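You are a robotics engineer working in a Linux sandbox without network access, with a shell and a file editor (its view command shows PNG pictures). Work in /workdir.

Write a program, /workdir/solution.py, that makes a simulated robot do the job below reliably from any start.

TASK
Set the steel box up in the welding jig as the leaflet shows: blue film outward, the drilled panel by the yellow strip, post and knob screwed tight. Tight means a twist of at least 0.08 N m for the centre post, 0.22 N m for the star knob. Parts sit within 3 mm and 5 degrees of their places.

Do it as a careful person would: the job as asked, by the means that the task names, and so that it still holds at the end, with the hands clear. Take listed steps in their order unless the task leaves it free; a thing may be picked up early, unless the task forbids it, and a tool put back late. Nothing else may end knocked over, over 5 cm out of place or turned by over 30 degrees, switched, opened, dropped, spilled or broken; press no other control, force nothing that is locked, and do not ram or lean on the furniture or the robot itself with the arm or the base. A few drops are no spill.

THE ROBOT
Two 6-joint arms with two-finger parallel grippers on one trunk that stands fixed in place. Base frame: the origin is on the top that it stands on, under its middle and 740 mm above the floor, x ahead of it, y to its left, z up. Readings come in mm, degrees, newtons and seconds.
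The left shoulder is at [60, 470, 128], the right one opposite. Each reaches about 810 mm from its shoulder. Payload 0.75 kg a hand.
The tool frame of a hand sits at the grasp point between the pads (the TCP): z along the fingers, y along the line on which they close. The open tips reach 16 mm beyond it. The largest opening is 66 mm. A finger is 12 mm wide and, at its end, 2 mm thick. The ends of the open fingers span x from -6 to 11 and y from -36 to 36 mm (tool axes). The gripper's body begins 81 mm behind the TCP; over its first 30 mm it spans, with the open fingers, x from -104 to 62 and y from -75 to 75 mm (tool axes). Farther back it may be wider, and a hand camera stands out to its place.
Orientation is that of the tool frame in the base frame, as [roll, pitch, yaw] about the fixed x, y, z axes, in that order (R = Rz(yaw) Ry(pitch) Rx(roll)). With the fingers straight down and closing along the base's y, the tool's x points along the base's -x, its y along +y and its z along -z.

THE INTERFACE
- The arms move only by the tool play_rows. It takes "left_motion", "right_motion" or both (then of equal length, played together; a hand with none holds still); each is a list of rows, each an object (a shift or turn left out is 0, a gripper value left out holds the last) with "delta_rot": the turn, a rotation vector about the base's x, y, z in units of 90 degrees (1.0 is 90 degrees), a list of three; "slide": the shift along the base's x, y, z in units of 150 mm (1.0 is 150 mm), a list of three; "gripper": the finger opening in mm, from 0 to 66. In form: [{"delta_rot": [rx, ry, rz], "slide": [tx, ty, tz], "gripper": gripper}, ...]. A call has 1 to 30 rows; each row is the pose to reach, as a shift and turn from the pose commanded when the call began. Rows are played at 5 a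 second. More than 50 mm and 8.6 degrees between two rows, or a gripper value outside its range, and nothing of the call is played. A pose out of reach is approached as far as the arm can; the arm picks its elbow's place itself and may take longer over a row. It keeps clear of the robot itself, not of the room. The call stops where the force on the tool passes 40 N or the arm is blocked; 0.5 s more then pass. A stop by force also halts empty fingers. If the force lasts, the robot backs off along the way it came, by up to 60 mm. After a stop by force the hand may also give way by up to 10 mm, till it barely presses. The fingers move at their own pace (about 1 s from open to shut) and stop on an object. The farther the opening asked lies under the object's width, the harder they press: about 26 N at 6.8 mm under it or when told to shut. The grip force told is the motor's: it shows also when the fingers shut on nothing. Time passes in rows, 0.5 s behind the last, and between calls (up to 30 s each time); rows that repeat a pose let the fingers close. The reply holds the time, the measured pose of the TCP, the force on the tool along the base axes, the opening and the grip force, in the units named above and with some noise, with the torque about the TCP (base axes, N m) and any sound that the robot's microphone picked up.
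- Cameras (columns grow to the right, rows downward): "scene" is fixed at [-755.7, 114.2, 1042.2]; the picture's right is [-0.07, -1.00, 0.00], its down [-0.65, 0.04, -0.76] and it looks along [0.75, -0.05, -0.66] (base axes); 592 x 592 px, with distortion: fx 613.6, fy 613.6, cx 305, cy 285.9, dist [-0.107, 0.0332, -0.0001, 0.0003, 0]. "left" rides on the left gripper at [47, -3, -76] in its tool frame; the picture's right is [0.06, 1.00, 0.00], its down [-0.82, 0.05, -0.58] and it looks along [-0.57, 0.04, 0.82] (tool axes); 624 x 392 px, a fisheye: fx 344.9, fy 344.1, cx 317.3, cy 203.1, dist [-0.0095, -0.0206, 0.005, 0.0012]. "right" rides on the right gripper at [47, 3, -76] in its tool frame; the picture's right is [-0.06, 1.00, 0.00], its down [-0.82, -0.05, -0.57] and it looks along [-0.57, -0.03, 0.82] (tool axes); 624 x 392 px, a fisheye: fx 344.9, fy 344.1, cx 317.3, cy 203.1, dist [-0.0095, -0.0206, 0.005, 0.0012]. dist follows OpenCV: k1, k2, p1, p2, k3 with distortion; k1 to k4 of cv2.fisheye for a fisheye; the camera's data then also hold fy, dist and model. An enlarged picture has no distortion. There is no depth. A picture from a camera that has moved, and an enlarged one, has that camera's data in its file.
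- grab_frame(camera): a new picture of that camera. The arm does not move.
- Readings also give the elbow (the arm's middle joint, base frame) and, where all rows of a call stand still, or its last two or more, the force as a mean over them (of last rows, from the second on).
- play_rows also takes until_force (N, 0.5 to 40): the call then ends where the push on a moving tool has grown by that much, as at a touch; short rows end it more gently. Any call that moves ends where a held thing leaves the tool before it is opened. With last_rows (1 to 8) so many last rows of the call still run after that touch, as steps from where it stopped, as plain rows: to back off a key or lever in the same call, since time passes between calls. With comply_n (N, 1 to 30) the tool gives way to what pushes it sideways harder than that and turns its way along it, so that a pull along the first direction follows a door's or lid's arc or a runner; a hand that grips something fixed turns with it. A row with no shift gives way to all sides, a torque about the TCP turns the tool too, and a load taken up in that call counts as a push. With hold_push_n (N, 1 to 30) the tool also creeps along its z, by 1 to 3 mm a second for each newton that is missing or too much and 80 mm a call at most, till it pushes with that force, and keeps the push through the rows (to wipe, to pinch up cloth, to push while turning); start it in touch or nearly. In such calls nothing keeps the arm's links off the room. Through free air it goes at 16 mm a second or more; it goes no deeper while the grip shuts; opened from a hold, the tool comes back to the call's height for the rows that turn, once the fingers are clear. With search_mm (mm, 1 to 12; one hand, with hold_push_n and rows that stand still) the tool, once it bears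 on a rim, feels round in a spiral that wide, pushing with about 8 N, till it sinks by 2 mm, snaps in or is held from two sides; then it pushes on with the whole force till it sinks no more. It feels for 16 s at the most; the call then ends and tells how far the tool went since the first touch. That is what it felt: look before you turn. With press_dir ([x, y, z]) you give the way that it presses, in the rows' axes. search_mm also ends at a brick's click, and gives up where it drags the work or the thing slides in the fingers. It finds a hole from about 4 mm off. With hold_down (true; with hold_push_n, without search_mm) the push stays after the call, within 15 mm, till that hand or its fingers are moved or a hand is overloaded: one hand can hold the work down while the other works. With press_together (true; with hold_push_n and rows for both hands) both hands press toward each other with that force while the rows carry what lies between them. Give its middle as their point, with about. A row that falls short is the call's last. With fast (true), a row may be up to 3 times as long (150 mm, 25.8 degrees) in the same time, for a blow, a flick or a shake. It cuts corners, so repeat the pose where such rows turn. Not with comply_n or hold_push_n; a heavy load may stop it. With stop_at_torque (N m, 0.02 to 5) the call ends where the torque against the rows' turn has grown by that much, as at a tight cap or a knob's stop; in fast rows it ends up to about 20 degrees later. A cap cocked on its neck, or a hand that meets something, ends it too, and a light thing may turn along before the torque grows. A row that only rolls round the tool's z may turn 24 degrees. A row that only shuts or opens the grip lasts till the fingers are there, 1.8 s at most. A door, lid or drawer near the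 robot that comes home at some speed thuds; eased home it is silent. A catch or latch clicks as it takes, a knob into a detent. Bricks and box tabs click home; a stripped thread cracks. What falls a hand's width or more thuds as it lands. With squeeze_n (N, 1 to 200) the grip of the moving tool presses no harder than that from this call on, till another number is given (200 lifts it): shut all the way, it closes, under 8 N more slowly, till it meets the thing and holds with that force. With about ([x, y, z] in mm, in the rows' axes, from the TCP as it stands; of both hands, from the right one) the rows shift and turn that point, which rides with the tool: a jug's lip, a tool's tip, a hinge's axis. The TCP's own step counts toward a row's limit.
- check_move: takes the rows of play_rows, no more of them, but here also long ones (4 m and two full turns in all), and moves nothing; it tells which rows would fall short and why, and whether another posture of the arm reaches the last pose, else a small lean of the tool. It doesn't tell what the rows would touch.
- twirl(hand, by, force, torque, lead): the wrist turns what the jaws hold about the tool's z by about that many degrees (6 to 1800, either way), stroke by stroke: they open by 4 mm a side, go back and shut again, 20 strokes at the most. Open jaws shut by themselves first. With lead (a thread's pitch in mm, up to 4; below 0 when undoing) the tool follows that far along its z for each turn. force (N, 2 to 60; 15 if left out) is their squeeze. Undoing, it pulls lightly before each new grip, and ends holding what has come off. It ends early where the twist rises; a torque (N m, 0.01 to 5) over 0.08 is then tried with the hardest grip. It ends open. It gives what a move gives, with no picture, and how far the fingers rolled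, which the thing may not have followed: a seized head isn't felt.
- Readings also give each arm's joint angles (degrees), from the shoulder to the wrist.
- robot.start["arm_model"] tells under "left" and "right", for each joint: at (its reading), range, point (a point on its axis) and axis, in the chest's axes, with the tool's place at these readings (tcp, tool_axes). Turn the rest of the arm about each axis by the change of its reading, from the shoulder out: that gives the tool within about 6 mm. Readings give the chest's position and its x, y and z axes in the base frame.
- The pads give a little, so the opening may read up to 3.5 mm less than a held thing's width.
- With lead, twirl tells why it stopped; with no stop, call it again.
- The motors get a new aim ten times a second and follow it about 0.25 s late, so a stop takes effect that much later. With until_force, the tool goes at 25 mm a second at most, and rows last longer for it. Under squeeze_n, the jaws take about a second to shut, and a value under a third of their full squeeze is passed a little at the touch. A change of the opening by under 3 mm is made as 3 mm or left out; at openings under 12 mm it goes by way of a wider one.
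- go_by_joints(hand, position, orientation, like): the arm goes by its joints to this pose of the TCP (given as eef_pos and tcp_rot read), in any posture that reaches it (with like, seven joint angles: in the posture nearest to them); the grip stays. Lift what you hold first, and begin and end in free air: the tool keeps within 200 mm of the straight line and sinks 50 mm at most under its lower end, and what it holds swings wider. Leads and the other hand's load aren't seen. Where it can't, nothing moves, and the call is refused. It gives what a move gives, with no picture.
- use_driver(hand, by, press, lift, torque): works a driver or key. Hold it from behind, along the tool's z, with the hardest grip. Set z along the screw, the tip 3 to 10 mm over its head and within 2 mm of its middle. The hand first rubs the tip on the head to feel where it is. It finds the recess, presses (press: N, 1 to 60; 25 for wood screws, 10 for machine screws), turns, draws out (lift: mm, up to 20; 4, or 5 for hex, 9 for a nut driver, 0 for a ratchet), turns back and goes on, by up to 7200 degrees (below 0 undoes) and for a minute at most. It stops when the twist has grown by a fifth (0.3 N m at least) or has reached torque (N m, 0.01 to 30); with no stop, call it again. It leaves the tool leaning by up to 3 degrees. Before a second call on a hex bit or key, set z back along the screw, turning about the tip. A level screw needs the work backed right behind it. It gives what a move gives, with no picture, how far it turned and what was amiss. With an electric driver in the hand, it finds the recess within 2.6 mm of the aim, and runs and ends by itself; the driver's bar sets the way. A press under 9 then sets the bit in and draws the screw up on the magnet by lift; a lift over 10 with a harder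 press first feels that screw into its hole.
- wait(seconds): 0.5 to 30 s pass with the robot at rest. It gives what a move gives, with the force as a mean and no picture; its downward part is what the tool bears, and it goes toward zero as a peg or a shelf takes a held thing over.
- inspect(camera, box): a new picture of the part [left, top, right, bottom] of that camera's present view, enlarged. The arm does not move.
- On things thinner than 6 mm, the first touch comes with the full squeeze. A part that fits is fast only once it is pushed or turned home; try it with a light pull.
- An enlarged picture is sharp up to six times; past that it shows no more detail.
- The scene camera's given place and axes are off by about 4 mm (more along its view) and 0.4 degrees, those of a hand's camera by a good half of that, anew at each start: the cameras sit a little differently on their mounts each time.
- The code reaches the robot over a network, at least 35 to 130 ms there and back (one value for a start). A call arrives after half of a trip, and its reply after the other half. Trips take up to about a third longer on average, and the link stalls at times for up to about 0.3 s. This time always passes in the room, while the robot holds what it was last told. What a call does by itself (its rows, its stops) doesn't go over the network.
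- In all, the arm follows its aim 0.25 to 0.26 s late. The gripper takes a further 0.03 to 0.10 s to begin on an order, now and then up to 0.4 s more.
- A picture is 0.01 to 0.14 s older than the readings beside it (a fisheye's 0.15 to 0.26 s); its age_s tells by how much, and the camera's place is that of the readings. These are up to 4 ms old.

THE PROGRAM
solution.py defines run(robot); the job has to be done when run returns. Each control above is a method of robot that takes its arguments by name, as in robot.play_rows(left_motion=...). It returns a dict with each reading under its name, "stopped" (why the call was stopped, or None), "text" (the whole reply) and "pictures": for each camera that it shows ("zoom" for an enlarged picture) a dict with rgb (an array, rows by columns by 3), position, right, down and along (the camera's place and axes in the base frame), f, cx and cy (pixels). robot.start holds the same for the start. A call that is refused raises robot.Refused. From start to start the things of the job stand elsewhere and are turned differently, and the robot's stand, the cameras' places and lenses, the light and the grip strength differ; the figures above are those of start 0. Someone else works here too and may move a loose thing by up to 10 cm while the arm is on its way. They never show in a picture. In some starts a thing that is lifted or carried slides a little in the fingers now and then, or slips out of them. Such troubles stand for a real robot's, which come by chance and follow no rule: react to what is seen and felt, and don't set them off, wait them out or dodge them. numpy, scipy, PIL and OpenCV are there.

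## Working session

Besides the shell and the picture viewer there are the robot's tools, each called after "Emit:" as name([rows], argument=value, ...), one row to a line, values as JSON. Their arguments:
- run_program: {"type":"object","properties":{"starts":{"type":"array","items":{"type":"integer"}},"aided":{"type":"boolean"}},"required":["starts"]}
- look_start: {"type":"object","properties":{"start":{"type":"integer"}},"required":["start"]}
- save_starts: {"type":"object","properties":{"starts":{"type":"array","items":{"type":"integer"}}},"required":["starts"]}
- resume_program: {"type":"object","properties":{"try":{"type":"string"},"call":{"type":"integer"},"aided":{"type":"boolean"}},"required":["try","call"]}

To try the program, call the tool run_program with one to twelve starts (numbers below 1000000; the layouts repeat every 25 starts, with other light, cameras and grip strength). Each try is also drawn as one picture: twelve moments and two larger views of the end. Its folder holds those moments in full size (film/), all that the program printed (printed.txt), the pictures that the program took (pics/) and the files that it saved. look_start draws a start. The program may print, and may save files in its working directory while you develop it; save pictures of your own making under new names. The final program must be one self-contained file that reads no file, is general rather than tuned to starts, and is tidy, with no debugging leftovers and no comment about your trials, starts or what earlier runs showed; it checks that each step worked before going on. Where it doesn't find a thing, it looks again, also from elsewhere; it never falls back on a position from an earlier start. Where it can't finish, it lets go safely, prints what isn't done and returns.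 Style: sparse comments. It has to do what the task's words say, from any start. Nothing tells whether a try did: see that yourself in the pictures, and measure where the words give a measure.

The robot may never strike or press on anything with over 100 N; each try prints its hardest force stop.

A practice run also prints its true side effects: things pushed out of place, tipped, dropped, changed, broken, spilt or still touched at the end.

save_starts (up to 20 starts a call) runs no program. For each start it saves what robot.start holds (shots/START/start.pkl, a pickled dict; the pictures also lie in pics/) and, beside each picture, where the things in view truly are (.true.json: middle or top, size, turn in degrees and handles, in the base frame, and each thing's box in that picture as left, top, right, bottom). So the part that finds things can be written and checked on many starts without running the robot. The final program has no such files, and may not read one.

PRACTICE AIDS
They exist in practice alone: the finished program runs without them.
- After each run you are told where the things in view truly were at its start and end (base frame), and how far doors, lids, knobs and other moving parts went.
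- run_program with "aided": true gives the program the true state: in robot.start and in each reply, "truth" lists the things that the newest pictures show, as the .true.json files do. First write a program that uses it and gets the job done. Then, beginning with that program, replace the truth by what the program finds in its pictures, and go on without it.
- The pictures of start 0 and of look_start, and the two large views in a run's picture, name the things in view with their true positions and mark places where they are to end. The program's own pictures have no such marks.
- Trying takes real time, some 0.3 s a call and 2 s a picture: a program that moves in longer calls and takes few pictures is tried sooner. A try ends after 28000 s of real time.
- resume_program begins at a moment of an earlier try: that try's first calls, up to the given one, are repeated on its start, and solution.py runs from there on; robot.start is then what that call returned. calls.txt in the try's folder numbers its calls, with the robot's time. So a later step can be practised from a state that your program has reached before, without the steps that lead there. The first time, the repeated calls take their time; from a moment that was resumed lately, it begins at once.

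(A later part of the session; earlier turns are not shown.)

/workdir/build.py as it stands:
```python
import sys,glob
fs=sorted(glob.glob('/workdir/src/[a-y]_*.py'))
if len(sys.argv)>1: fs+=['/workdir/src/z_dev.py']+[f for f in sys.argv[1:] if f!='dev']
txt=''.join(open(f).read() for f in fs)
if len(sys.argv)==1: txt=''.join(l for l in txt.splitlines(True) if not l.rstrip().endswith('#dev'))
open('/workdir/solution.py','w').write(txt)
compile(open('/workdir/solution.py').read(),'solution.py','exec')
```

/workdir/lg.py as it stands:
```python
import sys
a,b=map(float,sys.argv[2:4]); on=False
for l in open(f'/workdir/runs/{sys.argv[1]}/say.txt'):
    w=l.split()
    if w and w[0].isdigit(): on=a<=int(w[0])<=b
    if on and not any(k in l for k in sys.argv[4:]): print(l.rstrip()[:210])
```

View /workdir/runs/050_start110/film.png

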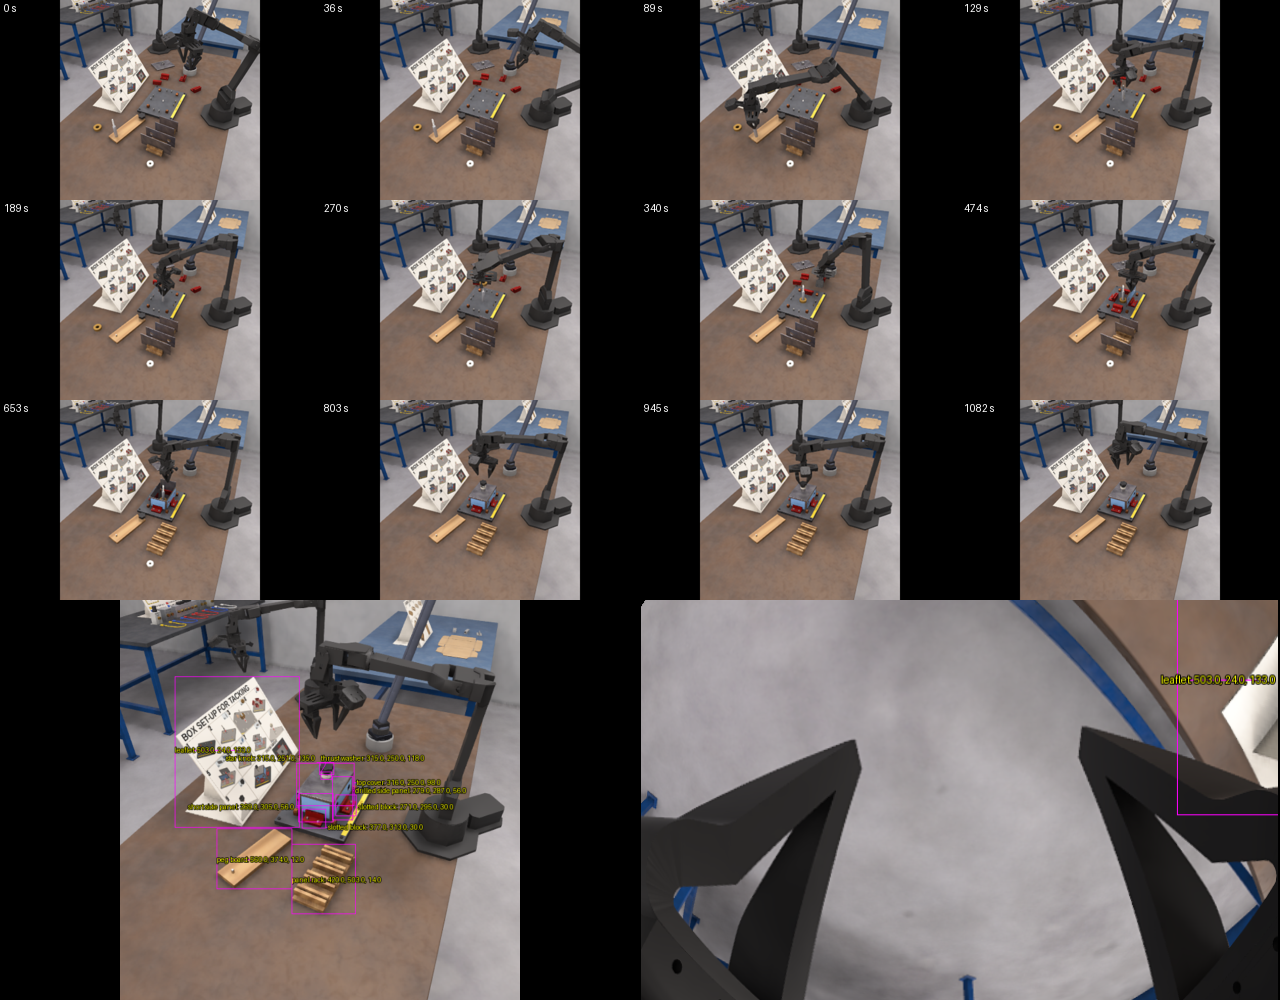

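```bash
cd /workdir; ls runs/050_start110/pics | tail -8; wc -c runs/050_start11*/printed.txt; grep -il crack runs/050_start11*/calls.txt; tail -5 runs/050_start110/calls.txt | cut -c1-300
```

```text
616_left.json
616_left.png
619_left.json
619_left.png
623_left.json
623_left.png
769_left.json
769_left.png
0 runs/050_start110/printed.txt
0 runs/050_start111/printed.txt
0 runs/050_start112/printed.txt
0 runs/050_start113/printed.txt
0 runs/050_start114/printed.txt
0 runs/050_start115/printed.txt
0 runs/050_start116/printed.txt
0 runs/050_start117/printed.txt
0 runs/050_start118/printed.txt
0 runs/050_start119/printed.txt
0 total
713 1077.4 s play_rows
714 1078.2 s go_by_joints
715 1078.3 s grab_frame
716 1080.0 s play_rows
717 1081.8 s play_rows
```

```bash
cd /workdir; python3 build.py dev; du -sh runs; df -h /workdir | tail -1
```

```text
17G	runs
/dev/vda        252G   18G   64G  22% /
```

Emit:
run_program(starts=[120,121,122,123,124,125,126,127,128,129], aided=true)

```text
start 120: the program ran to its end; ended at 1183 s after 787 calls; force stops 0; side effects: none; picture: runs/051_start120/film.png
truly, at the start (base frame, mm): slotted block middle [160.0, 353.0, 14.0], turned 174.0 degrees; drilled side panel middle [458.0, 530.0, 45.0], turned -32.0 degrees; slotted block middle [54.0, 107.0, 14.0], turned 119.0 degrees; short side panel middle [434.0, 491.0, 45.0], turned -32.0 degrees; slotted block middle [108.0, 187.0, 14.0], turned -20.0 degrees; long side panel middle [483.0, 569.0, 45.0], turned -32.0 degrees; slotted block middle [174.0, 10.0, 14.0], turned -138.0 degrees; short side panel middle [410.0, 452.0, 45.0], turned -32.0 degrees; purge ring middle [436.0, 159.0, 7.0], turned -3.0 degrees; top cover middle [243.0, -92.0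, 15.0], turned 134.0 degrees; thrust washer middle [675.0, 437.0, 17.0], turned 13.0 degrees; centre post middle [669.0, 486.0, 70.0], turned -115.0 degrees; star knob middle [655.0, 270.0, 12.0], turned 85.0 degrees; panel rack middle [446.0, 511.0, 14.0], turned -122.0 degrees; peg board middle [637.0, 418.0, 12.0], turned -115.0 degrees
truly, at the end (base frame, mm): slotted block middle [358.0, 207.0, 30.0], turned 45.0 degrees; drilled side panel middle [279.0, 287.0, 56.0], turned -135.0 degrees; short side panel middle [369.0, 305.0, 56.0], turned 135.0 degrees; slotted block middle [253.0, 189.0, 30.0], turned -45.0 degrees; long side panel middle [350.0, 215.0, 56.0], turned 45.0 degrees; slotted block middle [271.0, 295.0, 30.0], turned -134.0 degrees; short side panel middle [261.0, 198.0, 56.0], turned -45.0 degrees; top cover middle [316.0, 251.0, 98.0], turned -135.0 degrees; thrust washer middle [315.0, 251.0, 118.0], turned -1.0 degrees; centre post middle [315.0, 251.0, 75.0], turned 110.0 degrees; star knob middle [315.0, 251.0, 135.0], turned -177.0 degrees; leaflet middle [544.0, 22.0, 133.0], turned -135.0 degrees; panel rack middle [446.0, 510.0, 14.0], turned -122.0 degrees; peg board middle [636.0, 418.0, 12.0], turned -115.0 degrees
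268 v24 TIGHT centre post 0.15
628 v83 TROUBLE the short panel does not go home
1179 v116 TIGHT star knob 0.37
1179 v116 DONE
real 893 s, sim 1183 s, cpu 118 s, peak 331 MB

start 121: the program ran to its end; ended at 1263 s after 823 calls; force stops 0; side effects: none; picture: runs/051_start121/film.png
truly, at the start (base frame, mm): slotted block middle [508.0, 228.0, 14.0], turned 4.0 degrees; drilled side panel middle [535.0, 498.0, 45.0], turned -42.0 degrees; slotted block middle [57.0, 231.0, 14.0], turned -115.0 degrees; short side panel middle [504.0, 464.0, 45.0], turned -42.0 degrees; slotted block middle [93.0, 135.0, 14.0], turned -132.0 degrees; long side panel middle [566.0, 532.0, 45.0], turned -42.0 degrees; slotted block middle [330.0, 49.0, 14.0], turned 167.0 degrees; short side panel middle [473.0, 430.0, 45.0], turned -42.0 degrees; purge ring middle [688.0, 353.0, 19.0], turned 105.0 degrees; top cover middle [183.0, -69.0, 15.0], turned 112.0 degrees; thrust washer middle [748.0, 549.0, 5.0], turned 77.0 degrees; centre post middle [736.0, 407.0, 70.0], turned -110.0 degrees; star knob middle [697.0, 207.0, 18.0], turned 12.0 degrees; leaflet middle [550.0, 28.0, 133.0], turned -135.0 degrees; panel rack middle [520.0, 481.0, 14.0], turned -132.0 degrees
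truly, at the end (base frame, mm): slotted block middle [359.0, 206.0, 30.0], turned 45.0 degrees; drilled side panel middle [279.0, 288.0, 56.0], turned -135.0 degrees; slotted block middle [271.0, 295.0, 30.0], turned -134.0 degrees; short side panel middle [369.0, 305.0, 56.0], turned 135.0 degrees; slotted block middle [377.0, 313.0, 30.0], turned 135.0 degrees; slotted block middle [253.0, 189.0, 30.0], turned -45.0 degrees; short side panel middle [261.0, 198.0, 56.0], turned -45.0 degrees; top cover middle [314.0, 251.0, 98.0], turned 45.0 degrees; thrust washer middle [315.0, 252.0, 118.0], turned -13.0 degrees; centre post middle [315.0, 251.0, 75.0], turned 115.0 degrees; star knob middle [315.0, 251.0, 135.0], turned -114.0 degrees; leaflet middle [550.0, 28.0, 133.0], turned -135.0 degrees; panel rack middle [520.0, 481.0, 14.0], turned -132.0 degrees
277 v25 TIGHT centre post 0.18
1259 v112 TIGHT star knob 0.41
1259 v112 DONE
real 981 s, sim 1263 s, cpu 149 s, peak 329 MB

start 122: the program ran to its end; ended at 1216 s after 826 calls; force stops 0; side effects: none; picture: runs/051_start122/film.png
truly, at the start (base frame, mm): slotted block middle [329.0, -18.0, 14.0], turned 132.0 degrees; drilled side panel middle [458.0, 575.0, 45.0], turned -32.0 degrees; slotted block middle [116.0, 154.0, 14.0], turned -162.0 degrees; short side panel middle [433.0, 536.0, 45.0], turned -32.0 degrees; slotted block middle [463.0, 158.0, 14.0], turned -47.0 degrees; long side panel middle [482.0, 614.0, 45.0], turned -32.0 degrees; slotted block middle [121.0, 29.0, 14.0], turned -157.0 degrees; short side panel middle [409.0, 497.0, 45.0], turned -32.0 degrees; purge ring middle [776.0, 381.0, 7.0], turned -50.0 degrees; top cover middle [197.0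, -112.0, 15.0], turned 50.0 degrees; thrust washer middle [753.0, 586.0, 5.0], turned -3.0 degrees; centre post middle [625.0, 477.0, 70.0], turned -113.0 degrees; star knob middle [651.0, 322.0, 12.0], turned -177.0 degrees; panel rack middle [446.0, 556.0, 14.0], turned -122.0 degrees; peg board middle [596.0, 408.0, 12.0], turned -113.0 degrees
truly, at the end (base frame, mm): slotted block middle [289.0, 225.0, 30.0], turned -45.0 degrees; drilled side panel middle [314.0, 323.0, 56.0], turned -136.0 degrees; slotted block middle [306.0, 331.0, 30.0], turned -135.0 degrees; short side panel middle [296.0, 233.0, 56.0], turned -45.0 degrees; slotted block middle [394.0, 242.0, 30.0], turned 45.0 degrees; long side panel middle [386.0, 250.0, 56.0], turned 45.0 degrees; slotted block middle [412.0, 348.0, 30.0], turned 135.0 degrees; short side panel middle [404.0, 340.0, 56.0], turned 135.0 degrees; purge ring middle [351.0, 286.0, 23.0], turned -126.0 degrees; top cover middle [348.0, 286.0, 98.0], turned -136.0 degrees; thrust washer middle [349.0, 286.0, 118.0], turned -66.0 degrees; centre post middle [350.0, 286.0, 75.0], turned 111.0 degrees; star knob middle [350.0, 286.0, 135.0], turned 25.0 degrees; leaflet middle [600.0, 72.0, 133.0], turned -133.0 degrees; peg board middle [596.0, 408.0, 12.0], turned -113.0 degrees; panel rack middle [445.0, 555.0, 14.0], turned -122.0 degrees
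258 v25 TIGHT centre post 0.22
1212 v111 TIGHT star knob 0.34
1212 v111 DONE
real 915 s, sim 1216 s, cpu 128 s, peak 342 MB

start 123: the program ran to its end; ended at 1156 s after 781 calls; force stops 0; side effects: none; picture: runs/051_start123/film.png
truly, at the start (base frame, mm): slotted block middle [112.0, 258.0, 14.0], turned -35.0 degrees; drilled side panel middle [454.0, 570.0, 45.0], turned -41.0 degrees; slotted block middle [225.0, 380.0, 14.0], turned -104.0 degrees; short side panel middle [424.0, 536.0, 45.0], turned -41.0 degrees; slotted block middle [227.0, 69.0, 14.0], turned 99.0 degrees; long side panel middle [484.0, 605.0, 45.0], turned -41.0 degrees; slotted block middle [411.0, 126.0, 14.0], turned 42.0 degrees; short side panel middle [394.0, 501.0, 45.0], turned -41.0 degrees; purge ring middle [745.0, 332.0, 7.0], turned -158.0 degrees; top cover middle [83.0, -123.0, 15.0], turned -124.0 degrees; thrust washer middle [529.0, 485.0, 14.0], turned 160.0 degrees; centre post middle [613.0, 518.0, 70.0], turned -135.0 degrees; star knob middle [471.0, 378.0, 18.0], turned -31.0 degrees; panel rack middle [439.0, 553.0, 14.0], turned -131.0 degrees; peg board middle [560.0, 465.0, 12.0], turned -135.0 degrees; leaflet middle [573.0, 36.0, 133.0], turned -137.0 degrees
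truly, at the end (base frame, mm): slotted block middle [253.0, 189.0, 30.0], turned -45.0 degrees; drilled side panel middle [279.0, 287.0, 56.0], turned -134.0 degrees; slotted block middle [270.0, 295.0, 30.0], turned -134.0 degrees; short side panel middle [261.0, 197.0, 56.0], turned -45.0 degrees; long side panel middle [351.0, 214.0, 56.0], turned 46.0 degrees; slotted block middle [359.0, 207.0, 30.0], turned 46.0 degrees; short side panel middle [368.0, 304.0, 56.0], turned 135.0 degrees; top cover middle [315.0, 250.0, 98.0], turned -135.0 degrees; thrust washer middle [315.0, 250.0, 118.0], turned -71.0 degrees; centre post middle [315.0, 251.0, 75.0], turned 89.0 degrees; star knob middle [315.0, 251.0, 135.0], turned -54.0 degrees; leaflet middle [573.0, 36.0, 133.0], turned -137.0 degrees; panel rack middle [439.0, 553.0, 14.0], turned -131.0 degrees; peg board middle [560.0, 465.0, 12.0], turned -135.0 degrees
260 v24 TIGHT centre post 0.24
1152 v108 TIGHT star knob 0.36
1152 v108 DONE
real 831 s, sim 1156 s, cpu 105 s, peak 331 MB

start 124: the program ran to its end; ended at 1315 s after 827 calls; force stops 0; side effects: none; picture: runs/051_start124/film.png
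truly, at the start (base frame, mm): slotted block middle [106.0, 293.0, 14.0], turned -144.0 degrees; drilled side panel middle [366.0, 445.0, 45.0], turned -32.0 degrees; slotted block middle [120.0, -22.0, 14.0], turned 103.0 degrees; short side panel middle [342.0, 406.0, 45.0], turned -32.0 degrees; slotted block middle [54.0, 69.0, 14.0], turned -46.0 degrees; long side panel middle [391.0, 484.0, 45.0], turned -32.0 degrees; slotted block middle [189.0, 16.0, 14.0], turned 137.0 degrees; short side panel middle [317.0, 367.0, 45.0], turned -32.0 degrees; purge ring middle [731.0, 378.0, 7.0], turned 64.0 degrees; top cover middle [82.0, -238.0, 15.0], turned 94.0 degrees; thrust washer middle [551.0, 352.0, 17.0], turned -126.0 degrees; centre post middle [608.0, 348.0, 70.0], turned -156.0 degrees; star knob middle [443.0, 214.0, 12.0], turned 141.0 degrees; panel rack middle [354.0, 426.0, 14.0], turned -122.0 degrees; peg board middle [540.0, 317.0, 12.0], turned -156.0 degrees
truly, at the end (base frame, mm): slotted block middle [200.0, 224.0, 30.0], turned -134.0 degrees; drilled side panel middle [208.0, 217.0, 56.0], turned -134.0 degrees; slotted block middle [288.0, 136.0, 30.0], turned 46.0 degrees; short side panel middle [298.0, 234.0, 56.0], turned 136.0 degrees; slotted block middle [306.0, 242.0, 30.0], turned 136.0 degrees; slotted block middle [182.0, 118.0, 30.0], turned -44.0 degrees; short side panel middle [190.0, 127.0, 56.0], turned -44.0 degrees; purge ring middle [244.0, 180.0, 23.0], turned -74.0 degrees; top cover middle [243.0, 181.0, 98.0], turned 45.0 degrees; thrust washer middle [243.0, 181.0, 118.0], turned -21.0 degrees; centre post middle [244.0, 180.0, 75.0], turned 83.0 degrees; star knob middle [244.0, 180.0, 135.0], turned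 -84.0 degrees; leaflet middle [497.0, -5.0, 133.0], turned -140.0 degrees; panel rack middle [354.0, 426.0, 14.0], turned -122.0 degrees; peg board middle [540.0, 317.0, 12.0], turned -156.0 degrees
248 v24 TIGHT centre post 0.24
750 v92 TROUBLE the cover cannot be taken where it lies
1311 v123 TIGHT star knob 0.55
1311 v123 DONE
real 1062 s, sim 1315 s, cpu 214 s, peak 332 MB

start 125: the program ran to its end; ended at 1387 s after 935 calls; force stops 0; side effects: none; picture: runs/051_start125/film.png
truly, at the start (base frame, mm): slotted block middle [422.0, 146.0, 14.0], turned -1.0 degrees; drilled side panel middle [454.0, 492.0, 45.0], turned -62.0 degrees; slotted block middle [344.0, 56.0, 14.0], turned -148.0 degrees; short side panel middle [413.0, 470.0, 45.0], turned -62.0 degrees; slotted block middle [92.0, 115.0, 14.0], turned 55.0 degrees; long side panel middle [495.0, 513.0, 45.0], turned -62.0 degrees; slotted block middle [214.0, 63.0, 14.0], turned -154.0 degrees; short side panel middle [373.0, 449.0, 45.0], turned -62.0 degrees; purge ring middle [659.0, 492.0, 7.0], turned 42.0 degrees; top cover middle [153.0, -81.0, 15.0], turned -31.0 degrees; thrust washer middle [778.0, 344.0, 5.0], turned 162.0 degrees; centre post middle [584.0, 421.0, 70.0], turned -106.0 degrees; star knob middle [528.0, 199.0, 12.0], turned 160.0 degrees; panel rack middle [434.0, 481.0, 14.0], turned -152.0 degrees; leaflet middle [601.0, 101.0, 133.0], turned -137.0 degrees; peg board middle [563.0, 349.0, 12.0], turned -106.0 degrees
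truly, at the end (base frame, mm): slotted block middle [271.0, 295.0, 30.0], turned -135.0 degrees; drilled side panel middle [279.0, 287.0, 56.0], turned -135.0 degrees; slotted block middle [359.0, 207.0, 30.0], turned 44.0 degrees; short side panel middle [260.0, 197.0, 56.0], turned -45.0 degrees; slotted block middle [253.0, 189.0, 30.0], turned -45.0 degrees; slotted block middle [376.0, 313.0, 30.0], turned 135.0 degrees; short side panel middle [368.0, 304.0, 56.0], turned 135.0 degrees; purge ring middle [315.0, 251.0, 23.0], turned -33.0 degrees; top cover middle [316.0, 250.0, 98.0], turned 44.0 degrees; thrust washer middle [314.0, 250.0, 118.0], turned 100.0 degrees; centre post middle [315.0, 251.0, 75.0], turned -101.0 degrees; star knob middle [315.0, 251.0, 135.0], turned 42.0 degrees; panel rack middle [433.0, 481.0, 14.0], turned -152.0 degrees; leaflet middle [601.0, 101.0, 133.0], turned -137.0 degrees; peg board middle [563.0, 349.0, 12.0], turned -106.0 degrees
292 v24 TIGHT centre post 0.14
1383 v114 TIGHT star knob 0.38
1383 v114 DONE
real 987 s, sim 1387 s, cpu 136 s, peak 332 MB

start 126: the program ran to its end; ended at 1174 s after 793 calls; force stops 0; side effects: none; picture: runs/051_start126/film.png
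truly, at the start (base frame, mm): slotted block middle [187.0, 156.0, 14.0], turned 118.0 degrees; drilled side panel middle [518.0, 503.0, 45.0], turned -38.0 degrees; slotted block middle [357.0, 157.0, 14.0], turned 110.0 degrees; short side panel middle [490.0, 466.0, 45.0], turned -38.0 degrees; slotted block middle [457.0, 232.0, 14.0], turned 146.0 degrees; long side panel middle [547.0, 539.0, 45.0], turned -38.0 degrees; slotted block middle [86.0, 54.0, 14.0], turned -88.0 degrees; short side panel middle [462.0, 430.0, 45.0], turned -38.0 degrees; purge ring middle [668.0, 338.0, 7.0], turned 56.0 degrees; top cover middle [254.0, -26.0, 15.0], turned 135.0 degrees; thrust washer middle [707.0, 671.0, 5.0], turned 132.0 degrees; centre post middle [696.0, 479.0, 70.0], turned -139.0 degrees; star knob middle [538.0, 365.0, 15.0], turned 174.0 degrees; panel rack middle [504.0, 484.0, 14.0], turned -128.0 degrees; leaflet middle [544.0, 93.0, 133.0], turned -135.0 degrees; peg board middle [639.0, 430.0, 12.0], turned -139.0 degrees
truly, at the end (base frame, mm): slotted block middle [253.0, 260.0, 30.0], turned -45.0 degrees; drilled side panel middle [279.0, 358.0, 56.0], turned -136.0 degrees; slotted block middle [359.0, 278.0, 30.0], turned 45.0 degrees; short side panel middle [261.0, 268.0, 56.0], turned -45.0 degrees; slotted block middle [270.0, 366.0, 30.0], turned -135.0 degrees; slotted block middle [377.0, 384.0, 30.0], turned 135.0 degrees; short side panel middle [369.0, 376.0, 56.0], turned 135.0 degrees; purge ring middle [314.0, 322.0, 23.0], turned -34.0 degrees; top cover middle [315.0, 322.0, 98.0], turned -136.0 degrees; thrust washer middle [314.0, 322.0, 118.0], turned 39.0 degrees; centre post middle [315.0, 322.0, 75.0], turned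 -78.0 degrees; star knob middle [315.0, 322.0, 135.0], turned -168.0 degrees; panel rack middle [504.0, 484.0, 14.0], turned -128.0 degrees; leaflet middle [544.0, 93.0, 133.0], turned -135.0 degrees; peg board middle [638.0, 429.0, 12.0], turned -139.0 degrees
151 v24 TROUBLE the centre post does not go home
282 v30 TIGHT centre post 0.24
1171 v113 TIGHT star knob 0.37
1171 v113 DONE
real 959 s, sim 1174 s, cpu 165 s, peak 332 MB

start 127: the program ran to its end; ended at 1037 s after 714 calls; force stops 0; side effects: none; picture: runs/051_start127/film.png
truly, at the start (base frame, mm): slotted block middle [143.0, 144.0, 14.0], turned 154.0 degrees; drilled side panel middle [471.0, 532.0, 45.0], turned -51.0 degrees; slotted block middle [143.0, 330.0, 14.0], turned -62.0 degrees; short side panel middle [435.0, 503.0, 45.0], turned -51.0 degrees; slotted block middle [350.0, 53.0, 14.0], turned 105.0 degrees; long side panel middle [507.0, 561.0, 45.0], turned -51.0 degrees; slotted block middle [256.0, 4.0, 14.0], turned -145.0 degrees; short side panel middle [399.0, 474.0, 45.0], turned -51.0 degrees; purge ring middle [597.0, 296.0, 19.0], turned 17.0 degrees; top cover middle [151.0, -164.0, 15.0], turned 131.0 degrees; thrust washer middle [706.0, 468.0, 5.0], turned 83.0 degrees; centre post middle [636.0, 364.0, 70.0], turned -133.0 degrees; star knob middle [517.0, 197.0, 12.0], turned 18.0 degrees; panel rack middle [453.0, 517.0, 14.0], turned -141.0 degrees; peg board middle [585.0, 309.0, 12.0], turned -133.0 degrees
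truly, at the end (base frame, mm): slotted block middle [270.0, 295.0, 30.0], turned -135.0 degrees; drilled side panel middle [279.0, 288.0, 56.0], turned -135.0 degrees; slotted block middle [253.0, 189.0, 30.0], turned -45.0 degrees; slotted block middle [359.0, 207.0, 30.0], turned 46.0 degrees; slotted block middle [376.0, 313.0, 30.0], turned 135.0 degrees; short side panel middle [368.0, 305.0, 56.0], turned 135.0 degrees; top cover middle [315.0, 251.0, 98.0], turned -135.0 degrees; thrust washer middle [315.0, 251.0, 118.0], turned 7.0 degrees; centre post middle [315.0, 251.0, 75.0], turned 107.0 degrees; star knob middle [315.0, 251.0, 135.0], turned 174.0 degrees; peg board middle [585.0, 309.0, 12.0], turned -133.0 degrees; leaflet middle [511.0, -26.0, 133.0], turned -137.0 degrees; panel rack middle [453.0, 517.0, 14.0], turned -141.0 degrees
228 v24 TIGHT centre post 0.24
1034 v102 TIGHT star knob 0.54
1034 v102 DONE
real 752 s, sim 1037 s, cpu 90 s, peak 333 MB

start 128: the program ran to its end; ended at 1603 s after 1253 calls; force stops 0; side effects: none; picture: runs/051_start128/film.png
truly, at the start (base frame, mm): slotted block middle [98.0, 278.0, 14.0], turned -42.0 degrees; drilled side panel middle [451.0, 522.0, 45.0], turned -13.0 degrees; slotted block middle [109.0, -14.0, 14.0], turned 42.0 degrees; short side panel middle [441.0, 477.0, 45.0], turned -13.0 degrees; slotted block middle [330.0, 13.0, 14.0], turned 176.0 degrees; long side panel middle [462.0, 566.0, 45.0], turned -13.0 degrees; slotted block middle [45.0, 168.0, 14.0], turned -44.0 degrees; short side panel middle [431.0, 432.0, 45.0], turned -13.0 degrees; purge ring middle [619.0, 539.0, 7.0], turned 156.0 degrees; top cover middle [38.0, -165.0, 15.0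], turned 126.0 degrees; thrust washer middle [453.0, 154.0, 5.0], turned 62.0 degrees; centre post middle [647.0, 306.0, 70.0], turned -137.0 degrees; star knob middle [489.0, 210.0, 16.0], turned 136.0 degrees; panel rack middle [446.0, 499.0, 14.0], turned -103.0 degrees; peg board middle [592.0, 255.0, 12.0], turned -137.0 degrees
truly, at the end (base frame, mm): slotted block middle [341.0, 277.0, 30.0], turned 136.0 degrees; drilled side panel middle [241.0, 249.0, 56.0], turned -134.0 degrees; slotted block middle [217.0, 154.0, 30.0], turned -45.0 degrees; short side panel middle [443.0, 477.0, 45.0], turned -13.0 degrees; slotted block middle [235.0, 260.0, 30.0], turned -134.0 degrees; long side panel middle [456.0, 529.0, 32.0], turned -13.0 degrees; slotted block middle [323.0, 172.0, 30.0], turned 45.0 degrees; short side panel middle [433.0, 432.0, 45.0], turned -13.0 degrees; purge ring middle [280.0, 216.0, 23.0], turned 81.0 degrees; top cover middle [38.0, -165.0, 15.0], turned 126.0 degrees; thrust washer middle [453.0, 154.0, 5.0], turned 62.0 degrees; centre post middle [279.0, 216.0, 74.0], turned 103.0 degrees; star knob middle [489.0, 210.0, 16.0], turned 136.0 degrees; panel rack middle [449.0, 500.0, 14.0], turned -103.0 degrees; peg board middle [592.0, 255.0, 12.0], turned -137.0 degrees
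258 v24 TIGHT centre post 0.16
395 v40 TROUBLE the arm was stopped on its way
590 v70 TROUBLE the long panel does not go home
700 v85 TROUBLE the long panel does not go in
768 v96 TROUBLE the long panel does not go home
850 v104 TROUBLE the long panel does not go in
974 v112 TROUBLE the long panel does not go in
1004 v116 TROUBLE the long panel does not go home
1075 v124 TROUBLE the long panel does not go in
1171 v132 TROUBLE the long panel does not go in
1280 v140 TROUBLE the long panel does not go in
1384 v147 TROUBLE the long panel does not go home
1534 v155 TROUBLE the long panel does not go in
1559 v159 TROUBLE the long panel does not go home
Stopped because the long panel cannot be brought to its place. Not done: set the long panel in place, set the short panel in place, set the short panel in place, set the cover in place, set the washer in place, set the star knob in place, tighten the star knob.
real 1082 s, sim 1603 s, cpu 119 s, peak 331 MB

start 129: the program ran to its end; ended at 1117 s after 749 calls; force stops 0; side effects: none; picture: runs/051_start129/film.png
truly, at the start (base frame, mm): slotted block middle [415.0, 94.0, 14.0], turned -9.0 degrees; drilled side panel middle [436.0, 515.0, 45.0], turned -15.0 degrees; slotted block middle [132.0, 108.0, 14.0], turned -178.0 degrees; short side panel middle [425.0, 470.0, 45.0], turned -15.0 degrees; slotted block middle [91.0, 268.0, 14.0], turned -124.0 degrees; long side panel middle [448.0, 559.0, 45.0], turned -15.0 degrees; slotted block middle [287.0, 26.0, 14.0], turned 46.0 degrees; short side panel middle [413.0, 426.0, 45.0], turned -15.0 degrees; purge ring middle [477.0, 160.0, 7.0], turned -47.0 degrees; top cover middle [239.0, -116.0, 15.0], turned 153.0 degrees;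 thrust washer middle [707.0, 299.0, 5.0], turned -58.0 degrees; centre post middle [624.0, 491.0, 70.0], turned -108.0 degrees; star knob middle [544.0, 264.0, 12.0], turned 147.0 degrees; panel rack middle [430.0, 492.0, 14.0], turned -105.0 degrees
truly, at the end (base frame, mm): slotted block middle [359.0, 207.0, 30.0], turned 44.0 degrees; drilled side panel middle [279.0, 287.0, 56.0], turned -136.0 degrees; slotted block middle [377.0, 313.0, 30.0], turned 135.0 degrees; slotted block middle [271.0, 295.0, 30.0], turned -136.0 degrees; long side panel middle [351.0, 215.0, 56.0], turned 44.0 degrees; slotted block middle [252.0, 189.0, 30.0], turned -45.0 degrees; short side panel middle [369.0, 305.0, 56.0], turned 135.0 degrees; top cover middle [315.0, 251.0, 98.0], turned -136.0 degrees; thrust washer middle [314.0, 252.0, 118.0], turned -76.0 degrees; centre post middle [315.0, 251.0, 75.0], turned 118.0 degrees; star knob middle [315.0, 251.0, 135.0], turned 54.0 degrees; panel rack middle [430.0, 492.0, 14.0], turned -105.0 degrees; leaflet middle [567.0, 30.0, 133.0], turned -136.0 degrees; peg board middle [602.0, 419.0, 12.0], turned -108.0 degrees
270 v24 TIGHT centre post 0.19
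1113 v102 TIGHT star knob 0.41
1113 v102 DONE
real 850 s, sim 1117 s, cpu 110 s, peak 332 MB
```

```bash
cd /workdir; python3 lg.py 051_start128 480 775 creep "go " review | cut -c1-200 | head -120
```

```text
486 v51 anchor 0.91 603 [0.4 0.0 -0.2 0.0 0.0 0.2]
486 v51 in hand slotted block 0.93 225 [0.8 -0.1 0.1 0.3 0.3 -0.2]
   HELD slotted block [236.0 260.0 50.0] y-135 t0
494 v52 anchor 0.92 561 [0.4 -0.2 -0.1 -0.0 -0.1 0.2]
494 v52 in hand slotted block 0.93 225 [0.0 0.0 -0.1 -0.1 0.0 -0.1]
495 v52 at gate 16 0 0 [-0.1 0.3 0.4 -0.0 -0.2 -0.3]
   HELD slotted block [235.0 260.0 31.0] y-135 t1
499 v53 anchor 0.89 527 [0.2 0.1 -0.0 -0.0 -0.1 0.2]
499 v53 in hand slotted block 0.90 167 [0.2 0.0 -0.1 0.5 -0.6 0.3]
499 v53 landed -0.50 [0.5 0.8 -0.3 1.1 -0.7 0.0]
   TRUTH slotted block [235.0 260.0 30.0] y-135 t0
504 v54 anchor 0.86 609 [0.1 -0.2 -0.1 -0.0 -0.0 0.2]
504 v54 check slotted block 1 0.97 187 [0.3 0.2 -0.4 -0.1 0.1 -0.0] loose 0.97 186 [0.2 0.3 -0.9 -0.0 0.5 0.0]
504 v54 MOUNTED slotted block
504 v54 plan drilled panel(447,519,45.0 t0 y167) cost 1.1 width 2 opening 18 lean 0  [7.1 23.6 91.6 0.5 64.0 18.7]
512 v55 rack 0.76 487 [0.8 -0.5 -0.0 0.0 -0.0 -0.0]
521 v55 at grip [-0.1 0.7 0.4 0.4 0.1 0.1]
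522 v55 gripped 1.40 [-0.2 0.3 0.3 0.3 0.1 -0.1]
524 v55 lifted [-1.1 -0.5 0.5 0.0 -0.0 -0.3] 1.40
   HELD drilled side panel [242.0 252.0 101.0] y-135 t0
530 v56 anchor 0.87 974 [-0.0 0.0 0.3 -0.1 -0.1 0.1]
   HELD drilled side panel [242.0 252.0 101.0] y-135 t0
530 v57 afar 0.75 1478 [-3.0 1.6 -3.3 -0.0 0.0 -0.1]
530 v57 in hand drilled panel 0.95 351 [3.0 0.1 1.2 -0.3 0.3 -0.2]
   HELD drilled side panel [241.0 250.0 84.0] y-135 t0
536 v58 anchor 0.88 907 [0.5 -0.2 -0.0 -0.1 -0.2 0.2]
   HELD drilled side panel [241.0 250.0 84.0] y-135 t0
536 v59 afar 0.73 1323 [-3.0 1.7 -2.5 0.0 0.1 -0.2]
536 v59 in hand drilled panel 0.92 343 [-1.0 0.1 -0.1 0.1 -0.1 -0.1]
545 v59 at gate 23 0 0 [-0.4 -1.0 -0.2 -0.5 -0.0 -0.3]
   HELD drilled side panel [241.0 249.0 58.0] y-134 t1
549 v60 anchor 0.87 785 [0.0 0.2 0.0 -0.2 -0.1 0.2]
   HELD drilled side panel [241.0 249.0 58.0] y-134 t1
549 v61 afar 0.71 1139 [-2.7 1.4 -2.7 0.0 0.0 -0.2]
549 v61 in hand drilled panel 0.89 259 [-2.6 -0.8 -2.1 -0.2 -0.1 -0.2]
549 v61 landed 0.10 [-4.6 -0.2 2.1 -0.9 0.5 0.7]
   TRUTH drilled side panel [241.0 249.0 56.0] y-134 t0
554 v62 anchor 0.90 1043 [0.0 0.2 0.4 -0.1 -0.1 0.2]
554 v63 afar 0.75 1413 [-3.4 1.6 -3.5 -0.0 0.0 -0.1]
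554 v63 check drilled panel 2 0.94 423 [-2.4 -0.6 -0.8 -0.3 0.1 0.9] loose 0.96 432 [-3.4 -0.3 -0.4 -0.3 0.1 0.9]
554 v63 MOUNTED drilled panel
554 v63 plan long panel(458,564,45.0 t0 y167) cost 1.1 width 2 opening 18 lean 0  [13.2 26.8 86.8 0.5 65.6 24.8]
559 v64 rack 0.81 535 [-0.1 -0.5 -0.4 0.2 -0.2 -0.1]
566 v64 at grip [0.6 0.2 -0.5 0.0 -0.5 0.1]
567 v64 gripped 1.40 [0.3 -0.1 -0.5 -0.0 -0.4 -0.0]
569 v64 lifted [0.0 -0.3 -0.2 -0.2 0.1 0.0] 1.40
   HELD long side panel [315.0 178.0 102.0] y45 t0
574 v65 anchor 0.83 766 [-0.1 -0.2 0.5 -0.2 0.1 -0.0]
   HELD long side panel [315.0 178.0 102.0] y45 t0
574 v66 afar 0.78 1759 [-3.8 2.1 -4.0 0.3 -0.0 0.1]
574 v66 in hand long panel 0.42 68 [-1.9 -0.3 2.0 -2.1 -1.2 -0.2]
574 v66 in hand long panel 0.70 57 [-0.0 -0.4 -0.0 0.1 -0.0 -0.2]
   HELD long side panel [315.0 178.0 84.0] y45 t0
584 v67 anchor 0.82 672 [0.1 -0.3 0.5 -0.2 0.0 0.0]
   HELD long side panel [315.0 178.0 84.0] y45 t0
584 v68 afar 0.81 1770 [-4.2 2.3 -4.1 0.3 0.0 0.0]
584 v68 in hand long panel 0.52 76 [-1.2 -0.1 -4.4 -0.8 3.9 -0.2]
584 v68 in hand long panel 0.70 57 [-0.0 0.0 -0.0 -0.0 -0.0 -0.1]
584 v68 at gate 23 0 0 [0.0 0.1 -0.5 -0.2 -0.2 -0.1]
   HELD long side panel [316.0 178.0 57.0] y45 t1
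590 v69 anchor 0.83 556 [-0.1 -0.2 0.1 -0.2 0.1 0.2]
   HELD long side panel [316.0 178.0 57.0] y45 t1
590 v70 afar 0.84 1763 [-3.9 2.3 -3.6 0.3 -0.1 -0.2]
590 v70 in hand long panel 0.78 91 [3.9 -0.2 -3.6 2.0 0.4 0.1]
590 v70 landed -0.10 [4.4 2.8 3.9 0.9 -0.4 0.2]
594 v70 recover 1.40 True
   HELD long side panel [315.0 179.0 99.0] y45 t1
596 v71 in hand long panel 0.79 62 [-0.0 -0.1 -0.0 -0.1 0.0 -0.1]
   HELD long side panel [317.0 184.0 94.0] y45 t2
598 v72 anchor 0.82 736 [-0.2 -0.6 -0.2 -0.1 0.0 0.0]
   HELD long side panel [317.0 184.0 94.0] y45 t2
598 v73 afar 0.78 1762 [-4.4 2.8 -3.8 0.2 0.0 0.1]
598 v73 in hand long panel 0.46 72 [-1.7 0.1 -1.5 -1.7 0.8 0.0]
598 v73 in hand long panel 0.78 61 [0.0 0.0 -0.0 -0.0 0.0 0.0]
   HELD long side panel [317.0 182.0 72.0] y45 t1
610 v74 anchor 0.75 610 [-0.1 -0.9 -0.3 0.1 -0.1 -0.1]
   HELD long side panel [317.0 182.0 72.0] y45 t1
610 v75 afar 0.82 1764 [-4.2 3.0 -3.6 0.1 0.1 0.1]
610 v75 in hand long panel 0.64 140 [-1.8 0.3 6.3 1.7 3.8 -0.3]
618 v75 at gate 23 0 0 [0.2 0.5 0.6 0.2 -0.0 0.0]
   HELD long side panel [316.0 183.0 81.0] y44 t3
629 v76 anchor 0.79 703 [0.2 -0.1 0.5 -0.3 -0.0 -0.2]
   HELD long side panel [316.0 183.0 81.0] y44 t3
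629 v77 afar 0.81 1769 [-4.6 2.3 -4.4 0.4 0.0 0.2]
629 v77 in hand long panel 0.53 130 [-0.2 0.1 4.3 0.4 0.7 0.2]
629 v77 in hand long panel 0.65 119 [-0.0 -0.1 -0.0 0.1 -0.0 0.2]
634 v77 at gate 23 0 0 [-0.0 0.3 1.0 0.9 -0.2 -0.1]
   HELD long side panel [315.0 182.0 82.0] y44 t3
646 v78 anchor 0.79 695 [0.1 -0.4 0.4 -0.3 0.0 -0.2]
   HELD long side panel [315.0 182.0 82.0] y44 t3
646 v79 afar 0.81 1770 [-4.4 2.5 -4.1 0.4 -0.0 0.2]
646 v79 in hand long panel 0.49 135 [-2.1 0.0 1.8 -0.0 -0.2 0.0]
646 v79 in hand long panel 0.64 119 [-0.0 -0.1 -0.0 -0.2 -0.0 0.0]
657 v79 at gate 23 0 0.90 [-0.6 0.1 1.2 1.3 0.2 0.0]
   HELD long side panel [314.0 184.0 81.0] y45 t3
668 v80 anchor 0.78 684 [0.4 -0.1 0.4 -0.2 0.0 -0.1]
   HELD long side panel [314.0 184.0 81.0] y45 t3
668 v81 afar 0.83 1779 [-4.8 2.2 -4.3 0.3 0.0 0.2]
668 v81 in hand long panel 0.54 129 [7.4 0.2 6.3 -0.0 -1.3 -0.1]
668 v81 in hand long panel 0.69 83 [-0.0 -0.0 0.0 -0.6 -0.0 -0.0]
679 v81 at gate 23 0 -0.90 [0.7 0.7 1.1 1.1 -0.5 0.1]
   HELD long side panel [315.0 181.0 81.0] y45 t3
690 v82 anchor 0.78 669 [0.1 -0.3 0.3 -0.3 0.0 -0.2]
   HELD long side panel [315.0 181.0 81.0] y45 t3
690 v83 afar 0.81 1768 [-4.4 2.3 -4.1 0.4 -0.0 0.2]
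690 v83 in hand long panel 0.52 140 [-1.5 0.1 2.4 0.6 -1.5 0.1]
690 v83 in hand long panel 0.67 124 [0.0 0.0 0.0 0.5 0.0 0.1]
690 v83 at gate 23 1.20 0 [-0.2 0.1 1.0 0.3 0.2 -0.1]
   HELD long side panel [316.0 182.0 81.0] y45 t3
696 v84 anchor 0.79 694 [0.2 -0.2 0.5 -0.3 0.0 -0.2]
   HELD long side panel [316.0 182.0 81.0] y45 t3
696 v85 afar 0.81 1769 [-4.6 2.3 -4.3 0.4 0.0 0.2]
696 v85 in hand long panel 0.50 130 [0.1 0.1 2.9 0.3 -0.6 0.0]
696 v85 in hand long panel 0.62 115 [-0.0 0.0 -0.0 0.1 -0.0 -0.0]
696 v85 at gate 23 -1.20 0 [-0.3 -0.0 0.5 -0.1 0.4 0.1]
702 v85 recover 1.40 True
   HELD long side panel [314.0 185.0 93.0] y45 t4
703 v86 in hand long panel 0.68 126 [0.0 0.0 0.0 -0.0 0.1 -0.0]
   HELD long side panel [314.0 183.0 100.0] y45 t4
705 v87 anchor 0.82 769 [0.2 -0.4 0.2 -0.2 -0.0 -0.1]
```

```bash
cd /workdir; cat sv.py | head -40; python3 sv.py 051_start128 "[57,61,66,70]" "size=640,cols=2"
```

```text
from dev import *
kw=eval('dict('+(sys.argv[3] if len(sys.argv)>3 else '')+')')
showviews(sys.argv[1],eval(sys.argv[2]),**kw)
```

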